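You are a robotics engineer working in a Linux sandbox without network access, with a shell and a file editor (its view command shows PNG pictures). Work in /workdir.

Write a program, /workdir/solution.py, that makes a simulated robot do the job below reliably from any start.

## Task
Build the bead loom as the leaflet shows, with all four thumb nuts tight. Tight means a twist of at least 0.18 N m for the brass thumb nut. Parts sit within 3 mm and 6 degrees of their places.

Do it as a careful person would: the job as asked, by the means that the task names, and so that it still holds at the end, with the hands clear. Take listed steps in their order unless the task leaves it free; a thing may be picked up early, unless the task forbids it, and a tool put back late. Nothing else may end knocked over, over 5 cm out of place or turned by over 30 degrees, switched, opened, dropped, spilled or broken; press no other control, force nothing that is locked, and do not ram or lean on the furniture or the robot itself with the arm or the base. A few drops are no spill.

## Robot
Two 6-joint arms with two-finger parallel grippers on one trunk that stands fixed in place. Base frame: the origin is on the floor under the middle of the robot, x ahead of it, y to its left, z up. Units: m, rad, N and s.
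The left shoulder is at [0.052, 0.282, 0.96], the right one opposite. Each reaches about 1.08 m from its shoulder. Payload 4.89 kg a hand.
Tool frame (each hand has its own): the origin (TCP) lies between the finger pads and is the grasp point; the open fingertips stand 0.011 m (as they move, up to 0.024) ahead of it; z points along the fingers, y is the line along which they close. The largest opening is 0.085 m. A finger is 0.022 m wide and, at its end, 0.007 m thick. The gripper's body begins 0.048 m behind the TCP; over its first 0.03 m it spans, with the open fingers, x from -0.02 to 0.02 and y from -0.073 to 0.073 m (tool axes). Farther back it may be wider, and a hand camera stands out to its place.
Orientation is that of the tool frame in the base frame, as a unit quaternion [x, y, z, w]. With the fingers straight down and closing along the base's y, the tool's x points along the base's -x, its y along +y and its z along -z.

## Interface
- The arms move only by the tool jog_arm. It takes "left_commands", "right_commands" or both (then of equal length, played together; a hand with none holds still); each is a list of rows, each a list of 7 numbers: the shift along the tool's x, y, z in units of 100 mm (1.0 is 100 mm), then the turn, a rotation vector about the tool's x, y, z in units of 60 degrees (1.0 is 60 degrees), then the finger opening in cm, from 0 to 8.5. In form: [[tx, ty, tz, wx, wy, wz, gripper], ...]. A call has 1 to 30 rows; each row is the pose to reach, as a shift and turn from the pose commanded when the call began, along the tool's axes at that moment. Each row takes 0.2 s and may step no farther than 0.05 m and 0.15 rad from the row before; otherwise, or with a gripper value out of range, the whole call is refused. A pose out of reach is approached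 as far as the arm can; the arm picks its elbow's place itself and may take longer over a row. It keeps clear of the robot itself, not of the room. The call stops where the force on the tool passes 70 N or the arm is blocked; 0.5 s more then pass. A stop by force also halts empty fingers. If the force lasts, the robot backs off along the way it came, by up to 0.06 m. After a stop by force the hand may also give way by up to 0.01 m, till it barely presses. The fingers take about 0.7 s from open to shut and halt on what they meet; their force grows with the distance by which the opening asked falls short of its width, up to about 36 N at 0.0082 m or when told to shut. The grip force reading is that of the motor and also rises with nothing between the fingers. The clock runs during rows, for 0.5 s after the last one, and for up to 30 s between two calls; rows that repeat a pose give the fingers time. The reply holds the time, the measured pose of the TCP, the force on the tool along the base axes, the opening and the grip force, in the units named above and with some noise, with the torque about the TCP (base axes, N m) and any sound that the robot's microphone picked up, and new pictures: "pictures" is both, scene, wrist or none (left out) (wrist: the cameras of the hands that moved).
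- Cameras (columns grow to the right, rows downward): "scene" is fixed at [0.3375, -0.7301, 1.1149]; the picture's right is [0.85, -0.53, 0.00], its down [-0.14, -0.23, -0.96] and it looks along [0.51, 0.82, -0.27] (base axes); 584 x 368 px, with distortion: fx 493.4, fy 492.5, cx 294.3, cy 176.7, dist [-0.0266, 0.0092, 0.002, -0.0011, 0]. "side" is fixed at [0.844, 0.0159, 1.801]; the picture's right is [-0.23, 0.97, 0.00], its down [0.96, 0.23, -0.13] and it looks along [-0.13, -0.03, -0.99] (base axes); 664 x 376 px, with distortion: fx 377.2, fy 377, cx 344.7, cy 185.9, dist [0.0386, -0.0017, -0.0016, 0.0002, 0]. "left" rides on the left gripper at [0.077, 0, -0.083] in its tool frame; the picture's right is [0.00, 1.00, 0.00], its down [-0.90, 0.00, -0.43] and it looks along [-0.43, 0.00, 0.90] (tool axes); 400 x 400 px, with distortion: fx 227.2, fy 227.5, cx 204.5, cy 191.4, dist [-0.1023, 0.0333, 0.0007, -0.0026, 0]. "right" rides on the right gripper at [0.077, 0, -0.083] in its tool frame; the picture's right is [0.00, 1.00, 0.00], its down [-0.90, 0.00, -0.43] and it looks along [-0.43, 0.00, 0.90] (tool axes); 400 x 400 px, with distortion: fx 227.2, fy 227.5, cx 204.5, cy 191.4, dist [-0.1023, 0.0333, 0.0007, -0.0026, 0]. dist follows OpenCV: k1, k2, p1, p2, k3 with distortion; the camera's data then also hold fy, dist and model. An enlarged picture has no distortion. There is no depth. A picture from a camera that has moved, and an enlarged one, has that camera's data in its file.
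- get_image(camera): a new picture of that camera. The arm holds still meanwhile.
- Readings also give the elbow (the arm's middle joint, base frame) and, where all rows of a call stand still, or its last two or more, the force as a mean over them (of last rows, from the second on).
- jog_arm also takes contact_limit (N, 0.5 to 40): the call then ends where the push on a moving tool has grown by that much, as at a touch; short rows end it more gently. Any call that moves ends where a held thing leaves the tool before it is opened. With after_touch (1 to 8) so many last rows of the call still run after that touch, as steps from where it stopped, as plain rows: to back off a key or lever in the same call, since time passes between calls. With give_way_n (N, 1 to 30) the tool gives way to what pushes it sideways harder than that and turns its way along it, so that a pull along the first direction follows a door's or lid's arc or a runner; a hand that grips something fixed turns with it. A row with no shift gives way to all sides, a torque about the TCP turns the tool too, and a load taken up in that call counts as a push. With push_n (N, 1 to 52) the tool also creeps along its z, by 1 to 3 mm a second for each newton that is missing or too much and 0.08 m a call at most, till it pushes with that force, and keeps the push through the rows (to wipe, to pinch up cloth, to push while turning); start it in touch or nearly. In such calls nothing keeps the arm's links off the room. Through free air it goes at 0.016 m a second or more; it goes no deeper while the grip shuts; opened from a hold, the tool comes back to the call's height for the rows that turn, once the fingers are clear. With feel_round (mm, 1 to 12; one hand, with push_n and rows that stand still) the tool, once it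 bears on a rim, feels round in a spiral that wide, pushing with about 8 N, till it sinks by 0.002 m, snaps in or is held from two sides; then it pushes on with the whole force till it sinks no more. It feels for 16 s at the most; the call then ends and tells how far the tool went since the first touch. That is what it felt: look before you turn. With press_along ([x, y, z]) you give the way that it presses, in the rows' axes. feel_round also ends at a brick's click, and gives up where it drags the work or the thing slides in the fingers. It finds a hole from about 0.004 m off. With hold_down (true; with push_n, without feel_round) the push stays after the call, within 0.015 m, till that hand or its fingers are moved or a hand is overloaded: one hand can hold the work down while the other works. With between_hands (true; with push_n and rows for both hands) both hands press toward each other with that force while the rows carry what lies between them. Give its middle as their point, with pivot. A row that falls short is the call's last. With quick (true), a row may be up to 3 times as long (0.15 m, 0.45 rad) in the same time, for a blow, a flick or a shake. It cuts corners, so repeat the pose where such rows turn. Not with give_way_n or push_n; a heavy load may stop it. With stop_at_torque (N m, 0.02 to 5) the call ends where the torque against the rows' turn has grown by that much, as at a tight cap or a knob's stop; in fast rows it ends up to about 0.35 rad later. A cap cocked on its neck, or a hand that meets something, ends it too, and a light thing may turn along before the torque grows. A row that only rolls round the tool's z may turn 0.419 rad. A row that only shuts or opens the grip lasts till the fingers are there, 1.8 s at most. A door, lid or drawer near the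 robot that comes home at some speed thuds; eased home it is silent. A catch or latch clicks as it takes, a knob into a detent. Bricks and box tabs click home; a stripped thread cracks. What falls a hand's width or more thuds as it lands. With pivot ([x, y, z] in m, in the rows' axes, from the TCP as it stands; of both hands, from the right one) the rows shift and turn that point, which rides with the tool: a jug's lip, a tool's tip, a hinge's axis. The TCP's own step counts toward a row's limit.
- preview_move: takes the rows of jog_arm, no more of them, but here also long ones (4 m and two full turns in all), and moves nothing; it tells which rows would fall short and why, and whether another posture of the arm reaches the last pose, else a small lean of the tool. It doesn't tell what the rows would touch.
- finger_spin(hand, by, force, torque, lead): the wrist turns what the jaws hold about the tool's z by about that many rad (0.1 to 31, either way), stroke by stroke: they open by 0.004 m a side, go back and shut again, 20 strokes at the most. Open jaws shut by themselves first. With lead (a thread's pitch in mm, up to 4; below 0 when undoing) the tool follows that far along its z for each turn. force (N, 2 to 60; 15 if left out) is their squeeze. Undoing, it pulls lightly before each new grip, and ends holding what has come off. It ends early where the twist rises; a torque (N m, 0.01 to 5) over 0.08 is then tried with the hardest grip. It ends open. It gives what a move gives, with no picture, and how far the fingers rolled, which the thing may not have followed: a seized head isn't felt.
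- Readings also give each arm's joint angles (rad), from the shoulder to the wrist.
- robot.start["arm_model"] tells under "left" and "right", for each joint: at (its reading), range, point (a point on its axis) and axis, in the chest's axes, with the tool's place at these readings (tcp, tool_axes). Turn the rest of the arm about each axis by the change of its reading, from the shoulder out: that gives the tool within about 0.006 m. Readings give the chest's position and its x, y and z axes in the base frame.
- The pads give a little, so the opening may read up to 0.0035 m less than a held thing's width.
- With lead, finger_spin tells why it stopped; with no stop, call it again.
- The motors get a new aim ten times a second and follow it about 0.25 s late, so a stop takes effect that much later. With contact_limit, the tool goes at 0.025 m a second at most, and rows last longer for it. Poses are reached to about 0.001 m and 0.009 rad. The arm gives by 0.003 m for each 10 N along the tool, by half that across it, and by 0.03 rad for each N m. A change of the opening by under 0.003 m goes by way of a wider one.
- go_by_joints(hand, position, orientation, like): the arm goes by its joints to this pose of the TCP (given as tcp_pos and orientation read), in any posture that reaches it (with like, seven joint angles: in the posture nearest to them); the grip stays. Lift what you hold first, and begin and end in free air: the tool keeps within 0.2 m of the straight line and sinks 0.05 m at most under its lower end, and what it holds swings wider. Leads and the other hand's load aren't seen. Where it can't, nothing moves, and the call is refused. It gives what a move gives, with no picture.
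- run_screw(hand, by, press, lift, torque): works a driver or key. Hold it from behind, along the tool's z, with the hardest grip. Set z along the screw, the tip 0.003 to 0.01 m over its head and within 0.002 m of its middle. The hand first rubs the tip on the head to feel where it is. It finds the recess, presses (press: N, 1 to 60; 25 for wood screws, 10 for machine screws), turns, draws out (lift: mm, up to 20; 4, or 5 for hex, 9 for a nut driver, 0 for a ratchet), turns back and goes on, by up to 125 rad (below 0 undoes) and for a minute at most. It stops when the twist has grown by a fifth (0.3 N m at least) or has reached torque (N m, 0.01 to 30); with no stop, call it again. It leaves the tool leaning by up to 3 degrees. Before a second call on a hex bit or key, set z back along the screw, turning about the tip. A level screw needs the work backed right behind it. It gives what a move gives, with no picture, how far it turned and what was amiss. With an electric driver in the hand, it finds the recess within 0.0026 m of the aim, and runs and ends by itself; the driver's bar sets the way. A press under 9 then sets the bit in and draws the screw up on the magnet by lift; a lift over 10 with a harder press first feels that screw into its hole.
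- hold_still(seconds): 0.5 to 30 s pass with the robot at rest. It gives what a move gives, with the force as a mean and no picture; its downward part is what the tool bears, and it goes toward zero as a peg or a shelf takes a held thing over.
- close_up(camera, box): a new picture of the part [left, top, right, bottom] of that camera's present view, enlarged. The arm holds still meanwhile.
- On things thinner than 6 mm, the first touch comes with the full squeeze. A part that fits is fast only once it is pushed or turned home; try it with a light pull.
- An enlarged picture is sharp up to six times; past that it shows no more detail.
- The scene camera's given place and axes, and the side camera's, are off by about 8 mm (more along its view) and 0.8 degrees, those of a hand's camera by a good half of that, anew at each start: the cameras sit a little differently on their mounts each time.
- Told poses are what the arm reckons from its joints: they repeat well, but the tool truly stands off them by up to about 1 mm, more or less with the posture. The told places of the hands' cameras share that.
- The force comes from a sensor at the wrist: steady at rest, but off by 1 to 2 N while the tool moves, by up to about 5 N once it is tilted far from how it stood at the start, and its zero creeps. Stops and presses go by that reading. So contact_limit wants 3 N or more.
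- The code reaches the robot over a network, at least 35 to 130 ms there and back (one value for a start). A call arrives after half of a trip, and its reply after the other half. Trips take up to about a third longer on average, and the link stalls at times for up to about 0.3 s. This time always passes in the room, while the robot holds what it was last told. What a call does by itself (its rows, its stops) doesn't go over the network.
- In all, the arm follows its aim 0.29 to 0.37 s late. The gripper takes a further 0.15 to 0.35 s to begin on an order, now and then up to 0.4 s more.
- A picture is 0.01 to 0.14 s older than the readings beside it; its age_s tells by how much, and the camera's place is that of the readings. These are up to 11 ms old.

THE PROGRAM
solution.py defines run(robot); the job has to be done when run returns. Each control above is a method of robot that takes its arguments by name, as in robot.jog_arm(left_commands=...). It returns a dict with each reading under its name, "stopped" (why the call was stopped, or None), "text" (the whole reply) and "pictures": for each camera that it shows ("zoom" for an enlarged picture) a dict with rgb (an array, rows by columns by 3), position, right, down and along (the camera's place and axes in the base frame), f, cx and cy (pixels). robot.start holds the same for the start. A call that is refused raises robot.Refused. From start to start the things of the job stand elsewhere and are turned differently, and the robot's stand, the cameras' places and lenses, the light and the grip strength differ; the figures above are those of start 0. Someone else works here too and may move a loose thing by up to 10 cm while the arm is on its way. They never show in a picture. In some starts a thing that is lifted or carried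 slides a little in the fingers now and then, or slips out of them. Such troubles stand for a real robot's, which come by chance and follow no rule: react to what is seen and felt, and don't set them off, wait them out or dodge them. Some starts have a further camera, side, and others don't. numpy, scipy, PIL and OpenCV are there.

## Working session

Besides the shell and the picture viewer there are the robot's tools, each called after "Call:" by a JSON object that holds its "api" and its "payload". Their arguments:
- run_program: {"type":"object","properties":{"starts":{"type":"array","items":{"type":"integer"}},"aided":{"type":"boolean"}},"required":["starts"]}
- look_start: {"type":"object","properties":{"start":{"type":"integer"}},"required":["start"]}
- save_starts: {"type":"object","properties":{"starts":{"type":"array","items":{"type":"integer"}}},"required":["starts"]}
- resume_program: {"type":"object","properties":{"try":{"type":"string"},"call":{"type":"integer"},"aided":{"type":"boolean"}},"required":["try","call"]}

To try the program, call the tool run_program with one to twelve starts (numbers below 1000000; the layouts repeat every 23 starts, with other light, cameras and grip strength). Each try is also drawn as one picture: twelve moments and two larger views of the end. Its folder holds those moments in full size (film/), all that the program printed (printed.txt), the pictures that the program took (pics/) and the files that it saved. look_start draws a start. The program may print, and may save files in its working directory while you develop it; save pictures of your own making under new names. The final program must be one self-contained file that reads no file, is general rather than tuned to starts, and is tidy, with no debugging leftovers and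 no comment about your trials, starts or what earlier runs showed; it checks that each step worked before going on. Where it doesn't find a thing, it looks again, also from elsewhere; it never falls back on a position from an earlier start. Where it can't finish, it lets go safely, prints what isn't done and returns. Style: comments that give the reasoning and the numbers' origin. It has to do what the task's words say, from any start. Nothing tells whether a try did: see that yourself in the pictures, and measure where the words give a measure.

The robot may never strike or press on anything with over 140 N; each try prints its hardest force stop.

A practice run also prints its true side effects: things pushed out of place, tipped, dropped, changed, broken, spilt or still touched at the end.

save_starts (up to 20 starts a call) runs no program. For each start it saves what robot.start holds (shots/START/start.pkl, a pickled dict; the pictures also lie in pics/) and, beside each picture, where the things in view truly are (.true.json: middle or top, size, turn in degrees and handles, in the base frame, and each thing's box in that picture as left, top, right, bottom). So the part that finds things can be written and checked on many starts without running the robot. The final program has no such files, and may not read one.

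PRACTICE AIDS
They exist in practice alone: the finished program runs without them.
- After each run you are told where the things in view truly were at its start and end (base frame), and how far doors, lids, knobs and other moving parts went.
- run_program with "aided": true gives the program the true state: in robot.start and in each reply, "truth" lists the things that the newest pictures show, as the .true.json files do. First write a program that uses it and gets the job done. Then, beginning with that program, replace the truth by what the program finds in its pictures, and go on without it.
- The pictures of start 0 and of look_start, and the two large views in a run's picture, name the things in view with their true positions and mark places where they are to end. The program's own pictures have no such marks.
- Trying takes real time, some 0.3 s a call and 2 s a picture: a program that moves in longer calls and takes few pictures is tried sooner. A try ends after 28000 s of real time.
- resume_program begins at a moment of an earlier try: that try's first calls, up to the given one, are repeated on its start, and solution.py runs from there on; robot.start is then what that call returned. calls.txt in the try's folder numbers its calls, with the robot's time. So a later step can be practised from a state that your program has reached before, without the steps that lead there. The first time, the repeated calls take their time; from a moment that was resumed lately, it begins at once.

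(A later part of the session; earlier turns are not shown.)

```bash
cd /workdir; ls; ls src dev runs; wc -l src/*; cat dev/build.sh
```

```text
__pycache__
dev
pics
runs
shots
solution.py
src
start0
dev:
build.sh
cases.py
colours.pkl
colours.py
common.py
d1.txt
d2.txt
dry.py
ed.py
ev.py
ev1.py
ev2.py
ev3.py
h_job_draft.py
layouts.py
layouts.txt
layouts2.py
lib0.py
lib1.py
mosaic.py
ov.py
replay.py
scenes.png
sides.png
t1.py
t10.py
t11.py
t12.py
t13.py
t14.py
t15.py
t16.py
t17.py
t18.py
t19.py
t2.py
t20.py
t21.py
t22.py
t23.py
t24.py
t3.py
t4.py
t5.py
t6.py
t7.py
t8.py
t9.py
v.png
v2.png
x_dev.py
x_proto.py
x_proto2.py
x_proto3.py
x_survey.py
x_test1.py

runs:
002_start0
003_start0
004_start0
005_start18
006_start18
007_start0
007_start15
008_start13
008_start2
009_start18
010_start18
011_start18
012_start1
012_start11
012_start17
012_start2
012_start5
012_start7
012_start9
013_start0
014_start18
014_start2
014_start3
014_start6
015_start18
015_start2
015_start3
015_start6

src:
a_geometry.py
b_parts.py
c_vision.py
d_search.py
f_arm.py
g_plan.py
h_job.py
  187 src/a_geometry.py
  190 src/b_parts.py
  248 src/c_vision.py
  200 src/d_search.py
  173 src/f_arm.py
  241 src/g_plan.py
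  482 src/h_job.py
 1721 total
#!/bin/bash
# build.sh [extra files]: concatenates the sources (and development extras) into solution.py
cd /workdir; cat src/*.py "$@" > solution.py; python3 -m py_compile solution.py
```

```bash
cd /workdir; cat src/a_geometry.py src/b_parts.py
```

```text
import copy
import itertools
from collections import namedtuple
from functools import cached_property, lru_cache

import cv2
import numpy as np
from scipy.spatial import cKDTree
from scipy.spatial.transform import Rotation

MM = 1e-3
X, Y, Z = np.eye(3)


# ---------------------------------------------------------------- rigid poses
def turn(vector):
    return Rotation.from_rotvec(vector).as_matrix()


def turn_vector(matrix):
    return Rotation.from_matrix(matrix[:3, :3]).as_rotvec()


def pose(position=(0, 0, 0), axes=np.eye(3)):
    result = np.eye(4)
    result[:3, :3], result[:3, 3] = axes, position
    return result


def shift(x=0.0, y=0.0, z=0.0):
    return pose((x, y, z))


def at_height(frame, z):
    return shift(z=z - frame[2, 3]) @ frame


def spin(axis, angle):
    return pose(axes=turn(np.asarray(axis) * angle))


def inverse(frame):
    return pose(-frame[:3, :3].T @ frame[:3, 3], frame[:3, :3].T)


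def apply(frame, points):
    return np.asarray(points) @ frame[:3, :3].T + frame[:3, 3]


def unit(vector):
    return vector / np.maximum(np.linalg.norm(vector, axis=-1, keepdims=True), 1e-12)


def angle_between(a, b):
    return float(np.arccos(np.clip(unit(a) @ unit(b), -1, 1)))


def heading(vector):
    return float(np.arctan2(vector[1], vector[0]))


def turn_between(a, b):
    """The shortest turn that takes direction a to direction b."""
    return turn(unit(np.cross(a, b)) * angle_between(a, b))


def gap(frame, other):
    """Distance and angle between two poses."""
    step = inverse(frame) @ other
    return np.linalg.norm(step[:3, 3]), np.linalg.norm(turn_vector(step))


def box_distance(points, boxes):
    """Distance of each point from the nearest of some (low, high) boxes; below 0 inside."""
    outside = np.maximum(boxes[:, 0] - points[:, None], points[:, None] - boxes[:, 1])
    distance = np.linalg.norm(np.maximum(outside, 0), axis=2) + np.minimum(outside.max(axis=2), 0)
    return distance.min(axis=1)


def sight_blocked(points, eye, boxes):
    """Whether the line from each point to the eye passes through one of the boxes."""
    way = eye - points
    way = np.where(np.abs(way) < 1e-9, 1e-9, way)[:, None]
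    a, b = (boxes[:, 0] - points[:, None]) / way, (boxes[:, 1] - points[:, None]) / way
    enter, leave = np.minimum(a, b).max(axis=2), np.maximum(a, b).min(axis=2)
    return ((np.maximum(enter, 0) < leave) & (enter < 1)).any(axis=1)


# ---------------------------------------------------------------- part models
class Shape:
    """A part as solid boxes (for sight and clearance) and as edges (for fitting to pictures).

    It is described in mm, x along its length and z up, and kept in m.
    """

    def __init__(self, name, material, spacing):
        self.name, self.material, self.spacing = name, material, spacing
        self.solids, self.cores, self.rows, self.rods = [], [], [], []

    def steps(self, length, least=2):
        count = max(least, int(round(length / self.spacing)))
        return (np.arange(count) + 0.5) / count

    def edge(self, a, b, normal, other_normal):
        a, b = np.array(a, float), np.array(b, float)
        for t in self.steps(np.linalg.norm(b - a)):
            self.rows.append([(a + t * (b - a)) * MM, unit(b - a), normal, other_normal])

    def circle(self, centre, axis, radius, hole=False):
        first = unit(np.cross(axis, Y))
        second = np.cross(axis, first)
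        for angle in 2 * np.pi * self.steps(2 * np.pi * radius, least=12):
            out = np.cos(angle) * first + np.sin(angle) * second
            self.rows.append([(centre + radius * out) * MM, np.cross(axis, out), axis, axis if hole else out])

    def solid(self, low, high):
        self.solids.append(np.array([low, high]) * MM)
        self.cores.append((np.array([low, high]) + [[0.8], [-0.8]]) * MM)

    def outline(self, low, high, bottom=True):
        for along, first, second in ((0, 1, 2), (1, 0, 2), (2, 0, 1)):
            for i, j in itertools.product((0, 1), repeat=2):
                if second == 2 and j == 0 and not bottom:
                    continue
                a, b = np.array(low, float), np.array(high, float)
                a[first] = b[first] = (low, high)[i][first]
                a[second] = b[second] = (low, high)[j][second]
                self.edge(a, b, (2 * i - 1) * np.eye(3)[first], (2 * j - 1) * np.eye(3)[second])

    def block(self, low, high, bottom=True):
        self.solid(low, high)
        self.outline(low, high, bottom)

    def rod(self, centre, axis, radius, length):
        centre, half = np.array(centre, float), axis * length / 2
        across = (1 - np.abs(axis)) * radius
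        self.solids.append(np.array([centre - half - across, centre + half + across]) * MM)
        self.cores.append(np.array([centre - 0.97 * half - 0.7 * across, centre + 0.97 * half + 0.7 * across]) * MM)
        for t in self.steps(length):
            self.rods.append([(centre + (2 * t - 1) * half) * MM, axis, radius * MM * np.ones(3)])

    def add(self, other, frame, edges=True):
        """Take in another shape, placed with its axes along ours."""
        self.solids += list(np.sort(apply(frame, other.solids), axis=1))
        self.cores += list(np.sort(apply(frame, other.cores), axis=1))
        if edges:
            self.rows += [[apply(frame, row[0]), *row[1:] @ frame[:3, :3].T] for row in other.rows]
            self.rods += [[apply(frame, centre), frame[:3, :3] @ axis, radius] for centre, axis, radius in other.rods]

    def finish(self):
        self.solids, self.cores = np.array(self.solids), np.array(self.cores)
        self.rows, self.rods = np.array(self.rows, float), np.array(self.rods, float).reshape(-1, 3, 3)
        self.low, self.high = self.solids[:, 0].min(axis=0), self.solids[:, 1].max(axis=0)
        self.corners = np.array(list(itertools.product(*zip(self.low, self.high))))
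        return self

    @cached_property
    def skin(self):
        """Points on the surface, at most 6 mm apart."""
        faces = []
        for low, high in self.solids:
            ticks = [np.linspace(a, b, int(np.ceil((b - a) / (6 * MM))) + 1) for a, b in zip(low, high)]
            grid = np.stack(np.meshgrid(*ticks), axis=-1).reshape(-1, 3)
            faces.append(grid[((grid == low) | (grid == high)).any(axis=1)])
        return np.concatenate(faces)

    def edges_from(self, eye):
        """Points, tangents and outward normals of the edges that face an eye, in the part's frame.

        The normal is zero for an edge that is not on the outline.
        """
        points, tangents, first, second = self.rows.transpose(1, 0, 2)
        sight = unit(eye - points)
        a, b = (first * sight).sum(axis=1), (second * sight).sum(axis=1)
        rim = (np.minimum(a, b) < 0.03)[:, None]
        outward = unit(np.cross(tangents, sight)) * rim
        outward *= np.sign((outward * (first + second)).sum(axis=1))[:, None]
        found = [np.stack([points, tangents, outward])[:, np.maximum(a, b) > 0.08]]
        if len(self.rods):
            centres, axes, radii = self.rods.transpose(1, 0, 2)
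            sight = eye - centres
            sight -= axes * (sight * axes).sum(axis=1, keepdims=True)
            sine = np.minimum(radii / np.linalg.norm(sight, axis=1, keepdims=True), 1)
            for sign in (1, -1):
                out = unit(sight) * sine + sign * np.cross(axes, unit(sight)) * np.sqrt(1 - sine ** 2)
                found.append(np.stack([centres + radii * out, axes, out])[:, sine[:, 0] < 0.5])
        return np.concatenate(found, axis=1)


# All sizes are in mm, measured in enlarged pictures of the kit and in the leaflet's plan view.
STUDS = [(x, y) for y in (-40, 40) for x in (-50, 50)]
PLATE, STUD_TOP, SIDE_HEIGHT, RAIL_HEIGHT, NUT_HEIGHT = 17, 83.2, 50, 9, 14
ROLLER_NOTCH, COIL_NOTCH = (112, 30), (80, 10)  # distance from the middle, depth
PIN_RADIUS = 4


def make_board():
    shape = Shape("board", "felt", 12)
    shape.solid((-165, -360, -10), (165, 360, 0))
    for sign in (-1, 1):  # the felt's border within the wooden frame
        shape.edge((157 * sign, -351.7, -0.7), (157 * sign, 351.7, -0.7), Z, Z)
        shape.edge((-157, 351.7 * sign, -0.7), (157, 351.7 * sign, -0.7), Z, Z)
    return shape.finish()


def make_racks():
    """What is fixed on the board: battens for the rails, pegs for the sides and cradles for the bars."""
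    shape = Shape("racks", "wood", 6)
    for sign in (-1, 1):
        shape.solid((90 * sign - 4, -261, 0), (90 * sign + 4, -169, 7.5))
        for y in (190, 245):
            shape.solid((50 * sign - 3, y - 3, 0), (50 * sign + 3, y + 3, 7))
        for x, y in itertools.product((-60, 75), (-306, 309)):
            shape.solid((x + 40 * sign - 4, y - 10, 0), (x + 40 * sign + 4, y + 10, 17))
    return shape.finish()


def make_slab(name, low, high):
    shape = Shape(name, "table", 6)
    shape.solid(low, high)
    return shape.finish()


def make_base():
    shape = Shape("base", "wood", 6)
    shape.block((-139.2, -56.4, 3), (139.2, 56.4, PLATE - 1.2))  # to the middle of its rounded edges
    for sign in (-1, 1):
        shape.block((60 * sign - 3.4, -25.6, PLATE), (60 * sign + 3.4, 25.6, PLATE + 6), bottom=False)
    for x, y in STUDS:
        shape.rod((x, y, (PLATE + STUD_TOP - 1.5) / 2), Z, 2.9, STUD_TOP - 1.5 - PLATE)
        shape.circle(np.array([x, y, STUD_TOP]), Z, 1.8, hole=True)
    return shape.finish()


def make_dish():
    shape = Shape("dish", "teal", 5)
    shape.outline((-55, -28, -9), (55, 28, 9))
    shape.solid((-55, -28, -9), (55, 28, -6))
    for sign in (-1, 1):
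        shape.solid((-55, 26.75 * sign - 1.25, -9), (55, 26.75 * sign + 1.25, 9))
        shape.solid((53.75 * sign - 1.25, -28, -9), (53.75 * sign + 1.25, 28, 9))
        shape.edge((-52.5, 25.5 * sign, 9), (52.5, 25.5 * sign, 9), Z, Z)
        shape.edge((52.5 * sign, -25.5, 9), (52.5 * sign, 25.5, 9), Z, Z)
    return shape.finish()


def make_side():
    shape = Shape("side", "dark", 5)
    top = SIDE_HEIGHT / 2
    half = [(0, top)]
    for middle, depth in (COIL_NOTCH, ROLLER_NOTCH):
        half += [(middle - 6.2, top), (middle - 5, top - 1.2), (middle - 5, top - depth),
                 (middle + 5, top - depth), (middle + 5, top - 1.2), (middle + 6.2, top)]
    half += [(130, top), (130, -top)]
    profile = np.array([(-x, z) for x, z in half[:0:-1]] + half[1:], float)
    corners = np.insert(profile, 1, 0, axis=1)
    ways = unit(np.roll(corners, -1, axis=0) - corners)
    normals = np.cross(ways, Y)
    for i, corner in enumerate(corners):
        following = corners[(i + 1) % len(corners)]
        if np.linalg.norm(following - corner) > 4:
            for sign in (-1, 1):
                shape.edge(corner + 8 * sign * Y, following + 8 * sign * Y, normals[i], sign * Y)
        if ways[i] @ normals[i - 1] < 0:
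            shape.edge(corner - 8 * Y, corner + 8 * Y, normals[i - 1], normals[i])
    for sign in (-1, 1):
        for a, b, depth in ((0, 75, 0), (75, 85, COIL_NOTCH[1]), (85, 107, 0), (107, 117, ROLLER_NOTCH[1]),
                            (117, 130, 0)):
            shape.solid((min(a * sign, b * sign), -8, -top), (max(a * sign, b * sign), 8, top - depth))
        for face in (-1, 1):
            shape.circle(np.array([50 * sign, 0, face * top]), face * Z, 3.5, hole=True)
    return shape.finish()


def make_rail():
    shape = Shape("rail", "wood", 5)
    shape.block((-130, -8, -RAIL_HEIGHT / 2), (130, 8, RAIL_HEIGHT / 2))
    for sign, face in itertools.product((-1, 1), repeat=2):
        shape.circle(np.array([50 * sign, 0, face * RAIL_HEIGHT / 2]), face * Z, 3.5, hole=True)
    return shape.finish()


def make_bar(name, material, radius):
    shape = Shape(name, material, 3)
    shape.rod((0, 0, 0), X, radius, 60)
    for sign in (-1, 1):
        shape.rod((40 * sign, 0, 0), X, PIN_RADIUS, 20)
        shape.circle(30.0 * sign * X, sign * X, radius)
        shape.circle(50.0 * sign * X, sign * X, PIN_RADIUS)
    return shape.finish()


def make_nut():
    shape = Shape("nut", "brass", 3)
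    shape.rod((0, 0, 2), Z, 12.8, 10)  # the knurled wheel
    shape.rod((0, 0, -5), Z, 7, 4)  # the boss under it
    shape.circle(6.6 * Z, Z, 12.5)
    shape.circle(-2.6 * Z, -Z, 12.5)
    for face in (-1, 1):
        shape.circle(face * NUT_HEIGHT / 2 * Z, face * Z, 3.4, hole=True)
    return shape.finish()


BOARD, BASE, DISH, SIDE, RAIL, NUT = make_board(), make_base(), make_dish(), make_side(), make_rail(), make_nut()
ROLLER, COIL = make_bar("roller", "wood", 11), make_bar("coil bar", "steel", 6.5)
RACKS = make_racks()
TABLE = make_slab("table", (-300, -700, -60), (500, 700, -10))
LEAFLET = make_slab("leaflet", (0, -300, 0), (60, 300, 400))


# Where a part belongs on the base, and how far above that it can first touch the loom on its way in.
Place = namedtuple("Place", "shape frame entry")


def make_places():
    """The places in the leaflet's order: dish, sides, rollers, coil bars, cap rails, nuts."""
    top, across = PLATE + SIDE_HEIGHT, spin(Z, np.pi / 2)

    def place(shape, x, y, z, entry):
        return Place(shape, shift(x * MM, y * MM, z * MM) @ (across if shape in (ROLLER, COIL) else np.eye(4)), entry * MM)

    places = [place(DISH, 0, 0, PLATE + 9, 7)]
    places += [place(SIDE, 0, y, PLATE + SIDE_HEIGHT / 2, STUD_TOP - PLATE) for y in (-40, 40)]
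    for shape, (x, depth) in ((ROLLER, ROLLER_NOTCH), (COIL, COIL_NOTCH)):
        entry = depth - PIN_RADIUS + shape.high[2] / MM
        places += [place(shape, x * sign, 0, top - depth + PIN_RADIUS, entry) for sign in (-1, 1)]
    places += [place(RAIL, 0, y, top + RAIL_HEIGHT / 2, STUD_TOP - top) for y in (-40, 40)]
    top += RAIL_HEIGHT
    return places + [place(NUT, x, y, top + NUT_HEIGHT / 2, STUD_TOP - top) for x, y in STUDS]


PLACES = make_places()


@lru_cache(maxsize=None)
def make_loom(filled):
    """The base with the parts in these places. The dish and the bars have play, so they lend it no edges."""
    loom = Shape("loom", "wood", 6)
    loom.add(BASE, np.eye(4))
    for shape, frame, _ in (PLACES[index] for index in filled):
        loom.add(shape, frame, edges=shape not in (DISH, ROLLER, COIL))
    return loom.finish()


def fingertip(opening):
    """How far the fingertips stand ahead of the TCP: they swing on 57 mm links, 11 to 24 mm."""
    return 11 * MM + 53 * MM * (np.sqrt(1 - (opening / (114.3 * MM) - 0.087) ** 2) - 0.755)


def make_pads(opening):
    """The light grey flanks of the two finger pads, which the hand camera always has before it."""
    shape = Shape("pads", "black", 2)
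    gap, tip = opening / 2 / MM, fingertip(opening) / MM
    for sign in (-1, 1):
        inner, outer = sign * (gap + 1.4), sign * (gap + 6.6)
        shape.edge((11, inner, tip - 37), (11, inner, tip - 3), X, -sign * Y)
        shape.edge((11, outer, tip - 37), (11, outer, tip - 14), X, sign * Y)
        shape.edge((11, inner + sign, tip - 37.5), (11, outer - sign, tip - 37.5), X, -Z)
        shape.solid((-11, min(inner, outer), tip - 37.5), (10, max(inner, outer), tip))
    return shape.finish()


@lru_cache(maxsize=None)
def make_hand(millimetres):
    """The gripper at this opening, with its camera, as boxes that enclose it in the tool frame."""
    shape = Shape("hand", "black", 6)
    gap, tip = millimetres / 2, fingertip(millimetres * MM) / MM
    shape.solid((-38, -45, -150), (38, 45, -70))
    shape.solid((-20, -73, -110), (20, 73, -56))
    shape.solids.append(np.array([(55, -25, -112), (100, 25, -70)]) * MM)  # the camera hides nothing from itself
    for x, inner, outer, back, front in ((11, gap, gap + 7, tip - 38, tip),  # pad
                                         (9, gap, gap + 14, tip - 38, tip - 10),  # its backing
                                         (14, gap + 2, gap + 22, tip - 70, tip - 36),  # finger
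                                         (20, gap + 8, min(gap + 45, 73), -70, tip - 54)):  # knuckle
        shape.solid((-x, inner, back), (x, outer, front))
        shape.solid((-x, -outer, back), (x, -inner, front))
    return shape.finish()
```

```bash
cd /workdir; cat src/c_vision.py
```

```text
# ---------------------------------------------------------------- pictures
# Mean and spread of each material's colour, measured against the felt in the same picture, which
# cancels exposure and colour cast: redness ln(R/G), yellowness -ln(B/G) - 1.3 redness, ln brightness.
MATERIALS = {
    "felt": ((0.0, 0.0, -0.1), (0.06, 0.05, 0.4)),
    "teal": ((-0.5, 0.9, 0.0), (0.25, 0.35, 0.5)),
    "brass": ((0.36, 0.52, 0.3), (0.09, 0.14, 0.55)),
    "dark": ((0.35, -0.1, -0.35), (0.1, 0.055, 0.55)),
    "wood": ((0.36, 0.06, 0.5), (0.035, 0.03, 0.27)),
    "table": ((0.295, 0.105, 0.4), (0.025, 0.03, 0.4)),
    "steel": ((0.16, 0.02, 0.4), (0.04, 0.04, 0.35)),
    "black": ((0.17, 0.03, -1.2), (0.07, 0.07, 0.4)),
}


class Thing:
    """A shape at a pose; `support` is the share of its visible edges that the last fit found in the pictures."""

    def __init__(self, shape, frame, support=0.0):
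        self.shape, self.frame, self.support = shape, frame, support

    @property
    def position(self):
        return self.frame[:3, 3]

    def distance(self, points):
        return box_distance(apply(inverse(self.frame), points), self.shape.solids)

    def room(self, obstacles, enough=0.02):
        """The least distance to any of the obstacles, up to `enough`; below 0 where they overlap."""
        least = enough
        for other in obstacles:
            points = apply(inverse(other.frame) @ self.frame, self.shape.skin)
            near = ((points > other.shape.low - least) & (points < other.shape.high + least)).all(axis=1)
            if near.any():
                least = min(least, box_distance(points[near], other.shape.solids).min())
            if least < 0:
                break
        return least


class Camera:
    """What is learnt of a camera: the correction of its told pose, and the colour that felt has in it."""

    def __init__(self):
        self.frame, self.felt = np.eye(4), None

    def learn_felt(self, views):
        blueness = np.concatenate([view.blueness for view in views])
        colours = np.concatenate([view.colours for view in views])
        self.felt = np.median(colours[blueness > np.percentile(blueness, 95) - 0.12], axis=0)


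class View:
    def __init__(self, picture, camera=None, hands=()):
        self.rgb = np.ascontiguousarray(picture["rgb"])
        self.image = self.rgb.astype(np.float32)
        axes = np.column_stack([picture[k] for k in ("right", "down", "along")])
        self.told = pose(picture["position"], Rotation.from_matrix(axes).as_matrix())
        self.focal = np.array([picture["f"], picture.get("fy", picture["f"])], float)
        self.centre = np.array([picture["cx"], picture["cy"]], float)
        self.dist = np.array(picture.get("dist", np.zeros(5)), float)
        self.size = np.array(self.rgb.shape[1::-1])
        self.camera, self.hands = camera or Camera(), list(hands)

    @property
    def frame(self):
        return self.told @ self.camera.frame

    @property
    def eye(self):
        return self.frame[:3, 3]

    @cached_property
    def colours(self):
        red, green, blue = np.log(cv2.GaussianBlur(self.image, (0, 0), 0.8) + 4).transpose(2, 0, 1)
        return np.stack([red - green, green - blue - 1.3 * (red - green), (red + green + blue) / 3], axis=-1)

    @cached_property
    def blueness(self):
        """About 0.5 higher on felt than on wood, and 0.2 higher than on grey, teal or the arms' light blue."""
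        return -self.colours[..., 0] - self.colours[..., 1]

    @cached_property
    def materials(self):
        """For each material, how likely each pixel is to show it."""
        colours = self.colours - self.camera.felt
        felt = np.abs(colours[..., :2]).sum(axis=2) < 0.1
        if felt.mean() > 0.01:
            colours[..., 2] -= np.median(colours[felt, 2])
        odds = {name: np.exp(-0.5 * (((colours - np.float32(mean)) / np.float32(spread)) ** 2).sum(axis=2))
                / np.float32(np.prod(spread) ** 0.5) for name, (mean, spread) in MATERIALS.items()}
        total = sum(odds.values()) + 0.02
        return {name: value / total for name, value in odds.items()}

    def project(self, points):
        local = apply(inverse(self.frame), points)
        depth = np.maximum(local[..., 2], 1e-3)
        x, y = np.clip(local[..., 0] / depth, -3, 3), np.clip(local[..., 1] / depth, -3, 3)
        k1, k2, p1, p2, k3 = self.dist
        r2 = x * x + y * y
        radial = 1 + r2 * (k1 + r2 * (k2 + r2 * k3))
        bent = np.stack([x * radial + 2 * p1 * x * y + p2 * (r2 + 2 * x * x),
                         y * radial + p1 * (r2 + 2 * y * y) + 2 * p2 * x * y], axis=-1)
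        return bent * self.focal + self.centre

    def sample(self, image, pixels):
        return cv2.remap(image, pixels.astype(np.float32), None, cv2.INTER_LINEAR)

    def shows(self, points, things):
        """Whether points lie in the picture and are hidden by none of the things."""
        pixels = self.project(points)
        seen = ((pixels > 3) & (pixels < self.size - 4)).all(axis=1)
        for thing in things:
            if seen.any():
                back = inverse(thing.frame)
                seen[seen] = ~sight_blocked(apply(back, points[seen]), apply(back, self.eye), thing.shape.cores)
        return seen

    def uncovered(self, things):
        """A picture that is 0 on the hands and on these things and 1 elsewhere."""
        mask = np.ones(self.rgb.shape[:2], np.float32)
        for thing in (*self.hands, *things):
            for box in thing.shape.solids:
                corners = apply(thing.frame, list(itertools.product(*box.T)))
                if apply(inverse(self.frame), corners)[:, 2].min() > 0:
                    cv2.fillConvexPoly(mask, cv2.convexHull(np.int32(np.round(self.project(corners)))), 0)
        return mask


class Edges:
    """The visible edge points of a thing in one view, and the picture's edges within `reach` across each of them."""

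    def __init__(self, view, thing, blockers, reach):
        self.view, self.thing = view, thing
        self.reach = max(reach * view.focal[0] / np.linalg.norm(view.eye - thing.position), 1.5)  # in pixels
        edges = thing.shape.edges_from(apply(inverse(thing.frame), view.eye))
        self.points, tangents, outward = edges[:, view.shows(apply(thing.frame, edges[0]), blockers)]
        if len(self.points):
            probes = self.points + MM * np.array([0 * tangents, tangents, outward])
            self.pixels, ahead, beside = view.project(apply(thing.frame, probes))
            along = unit(ahead - self.pixels)
            self.across = along[:, ::-1] * [-1, 1]
            self.scan(along, np.sign(((beside - self.pixels) * self.across).sum(axis=1)))

    def scan(self, along, outside):
        """Find, every half pixel across the model's edges, whether there is an edge, how clear, and just where."""
        view, material = self.view, self.thing.shape.material
        offsets = np.arange(-np.ceil(self.reach) - 1.5, np.ceil(self.reach) + 1.6, 0.5)
        line = self.pixels[:, None] + offsets[:, None] * self.across[:, None]
        profile = np.mean([view.sample(view.image, line + t * along[:, None]) for t in (-1.2, 0, 1.2)], axis=0)
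        light = (profile / 255) ** 1.8  # the lens blurs light, not the gamma-coded grey values
        size = np.linalg.norm(light[:, 3:] - light[:, :-3], axis=2)
        left, middle, right = size[:, :-2], size[:, 1:-1], size[:, 2:]
        # Shadows and wood grain change the brightness alone, so a change of hue counts for more.
        ratio = np.log(profile[:, 4:-1] + 12) - np.log(profile[:, 1:-4] + 12)
        shade = ratio.mean(axis=2, keepdims=True)
        self.strength = np.sqrt(shade[..., 0] ** 2 + 4 * ((ratio - shade) ** 2).sum(axis=2))
        self.strength *= (middle >= left) & (middle > right)
        self.appeal = np.sqrt(np.minimum(self.strength, 0.6))
        if material in ("teal", "brass", "steel"):  # where the part's own colour ends, or else the felt begins
            share = view.sample(-view.materials["felt"] if material == "steel" else view.materials[material], line)
            self.appeal *= 1 + 3 * np.maximum((share[:, :-5] - share[:, 5:]) * outside[:, None], 0)
        self.offsets = (offsets[5:] + offsets[:-5]) / 2
        self.exact = self.offsets + 0.25 * np.clip((left - right) / np.minimum(left - 2 * middle + right, -1e-9), -1, 1)

    def motion(self):
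        """How far the points have moved across their edges since the scan, in pixels, and the derivatives
        of that by six motions of the thing and six of the camera."""
        view, world = self.view, apply(self.thing.frame, self.points)
        probes = view.project(world + 1e-4 * np.array([0 * X, X, Y, Z])[:, None])
        slope = ((probes[1:] - probes[0]) * self.across).sum(axis=2).T / 1e-4
        local = -slope @ view.frame[:3, :3]
        derivatives = np.hstack([slope, np.cross(world - self.thing.position, slope),
                                 local, np.cross(apply(inverse(view.frame), world), local)])
        return ((probes[0] - self.pixels) * self.across).sum(axis=1), derivatives

    def votes(self, motions):
        """For each of many motions of the thing, how well its edges then lie on the picture's."""
        nearness = np.exp(-0.5 * ((self.offsets[:, None] - self.offsets) / max(0.7, self.reach / 10)) ** 2)
        table = np.pad(np.float32((self.appeal[:, None] * nearness).max(axis=2)), ((0, 0), (1, 1)))
        columns = np.rint(2 * (self.motion()[1][:, :6] @ motions.T - self.offsets[0]) + 1).astype(int)
        return np.take_along_axis(table, np.clip(columns, 0, table.shape[1] - 1), axis=1).sum(axis=0)

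    @cached_property
    def matches(self):
        """Offset and strength of the likeliest edge for each point."""
        best = (self.appeal * np.exp(-0.5 * (self.offsets / (0.8 * self.reach)) ** 2)).argmax(axis=1)
        return self.exact[np.arange(len(best)), best], self.strength[np.arange(len(best)), best]


SAMPLES = np.random.default_rng(0).uniform(-1, 1, (1500, 6)) * np.linspace(0, 1, 1500)[:, None] ** 0.2


def fit(thing, views, freedom, reaches, others=(), pads=None):
    """Move a thing until its model edges lie on the pictures' edges.

    `freedom` is the spread allowed about the starting pose: three shifts and three turns, along the base axes
    or as a 6 x 6 matrix whose columns are the free motions. Parts have many parallel edges close together,
    so a vote among motions up to the first of the `reaches` (mm) comes first; robust Gauss-Newton steps follow
    for the others. Given `pads`, a view and the finger pads in it, the views' camera is corrected too.
    """
    def scan(reach):
        found = [Edges(view, thing, [thing, *view.hands, *others], reach * MM) for view in views]
        return [edges for edges in found if len(edges.points)]

    def move(step):
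        thing.frame = pose(thing.position + step[:3], turn(step[3:6]) @ thing.frame[:3, :3])

    camera, basis = views[0].camera, np.diag([0] * 6 + [5 * MM] * 3 + [0.01] * 3) * bool(pads)
    basis[:6, :6] = freedom = np.diag(freedom) if np.ndim(freedom) == 1 else freedom
    sway = np.linalg.norm(freedom[:3], axis=0) + np.linalg.norm(freedom[3:], axis=0) * thing.shape.high[0]
    motions = SAMPLES * np.minimum(2, reaches[0] * MM / (sway + 1e-9)) @ freedom.T
    move(motions[np.argmax(sum(edges.votes(motions) for edges in scan(1.4 * reaches[0])))])
    moved = np.zeros(12)
    for reach in reaches[1:]:
        found = scan(reach) + (4 * [Edges(*pads, [], 0.7 * MM)] if pads else [])
        for _ in range(3):
            normal, gradient, hits, count = np.eye(12), -moved.copy(), 0, 0
            for edges in found:
                (offsets, strength), (done, derivatives) = edges.matches, edges.motion()
                derivatives[:, :6] *= edges.thing is thing
                miss, jacobian = (offsets - done) / edges.reach, derivatives @ basis / edges.reach
                weight = 4 * np.clip((strength - 0.04) / 0.3, 0, 1) / (1 + (miss / 0.3) ** 2) ** 2
                normal += jacobian.T @ (jacobian * weight[:, None])
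                gradient += jacobian.T @ (miss * weight)
                if edges.thing is thing:
                    hits, count = hits + ((strength > 0.08) & (np.abs(miss) < 0.67)).sum(), count + len(miss)
            step = np.linalg.solve(normal, gradient)
            moved += step
            step = basis @ step
            move(step)
            camera.frame = camera.frame @ pose(step[6:9], turn(step[9:]))
            thing.support = hits / max(count, 20)


def find_pads(view, pads):
    """Shift a hand camera's mount until the pads' flanks lie on two light stripes in its picture."""
    light = np.ascontiguousarray(view.colours[..., 2])
    points, _, _, outward = pads.shape.rows.transpose(1, 0, 2)
    pairs = apply(inverse(view.told) @ pads.frame, np.stack([points - 1.2 * MM * outward, points + MM * outward]))
    shifts = np.array(list(itertools.product(range(-14, 15), repeat=3))) * MM
    inside, outside = (view.sample(light, view.project(apply(view.frame, row - shifts[:, None]))) for row in pairs)
    # The flank is evenly lit and about half as light again as the black rubber and plastic beside it.
    score = np.clip(inside - outside, -0.1, 0.35).mean(axis=1) - 0.5 * inside.std(axis=1)
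    view.camera.frame = pose(shifts[score.argmax()])
```

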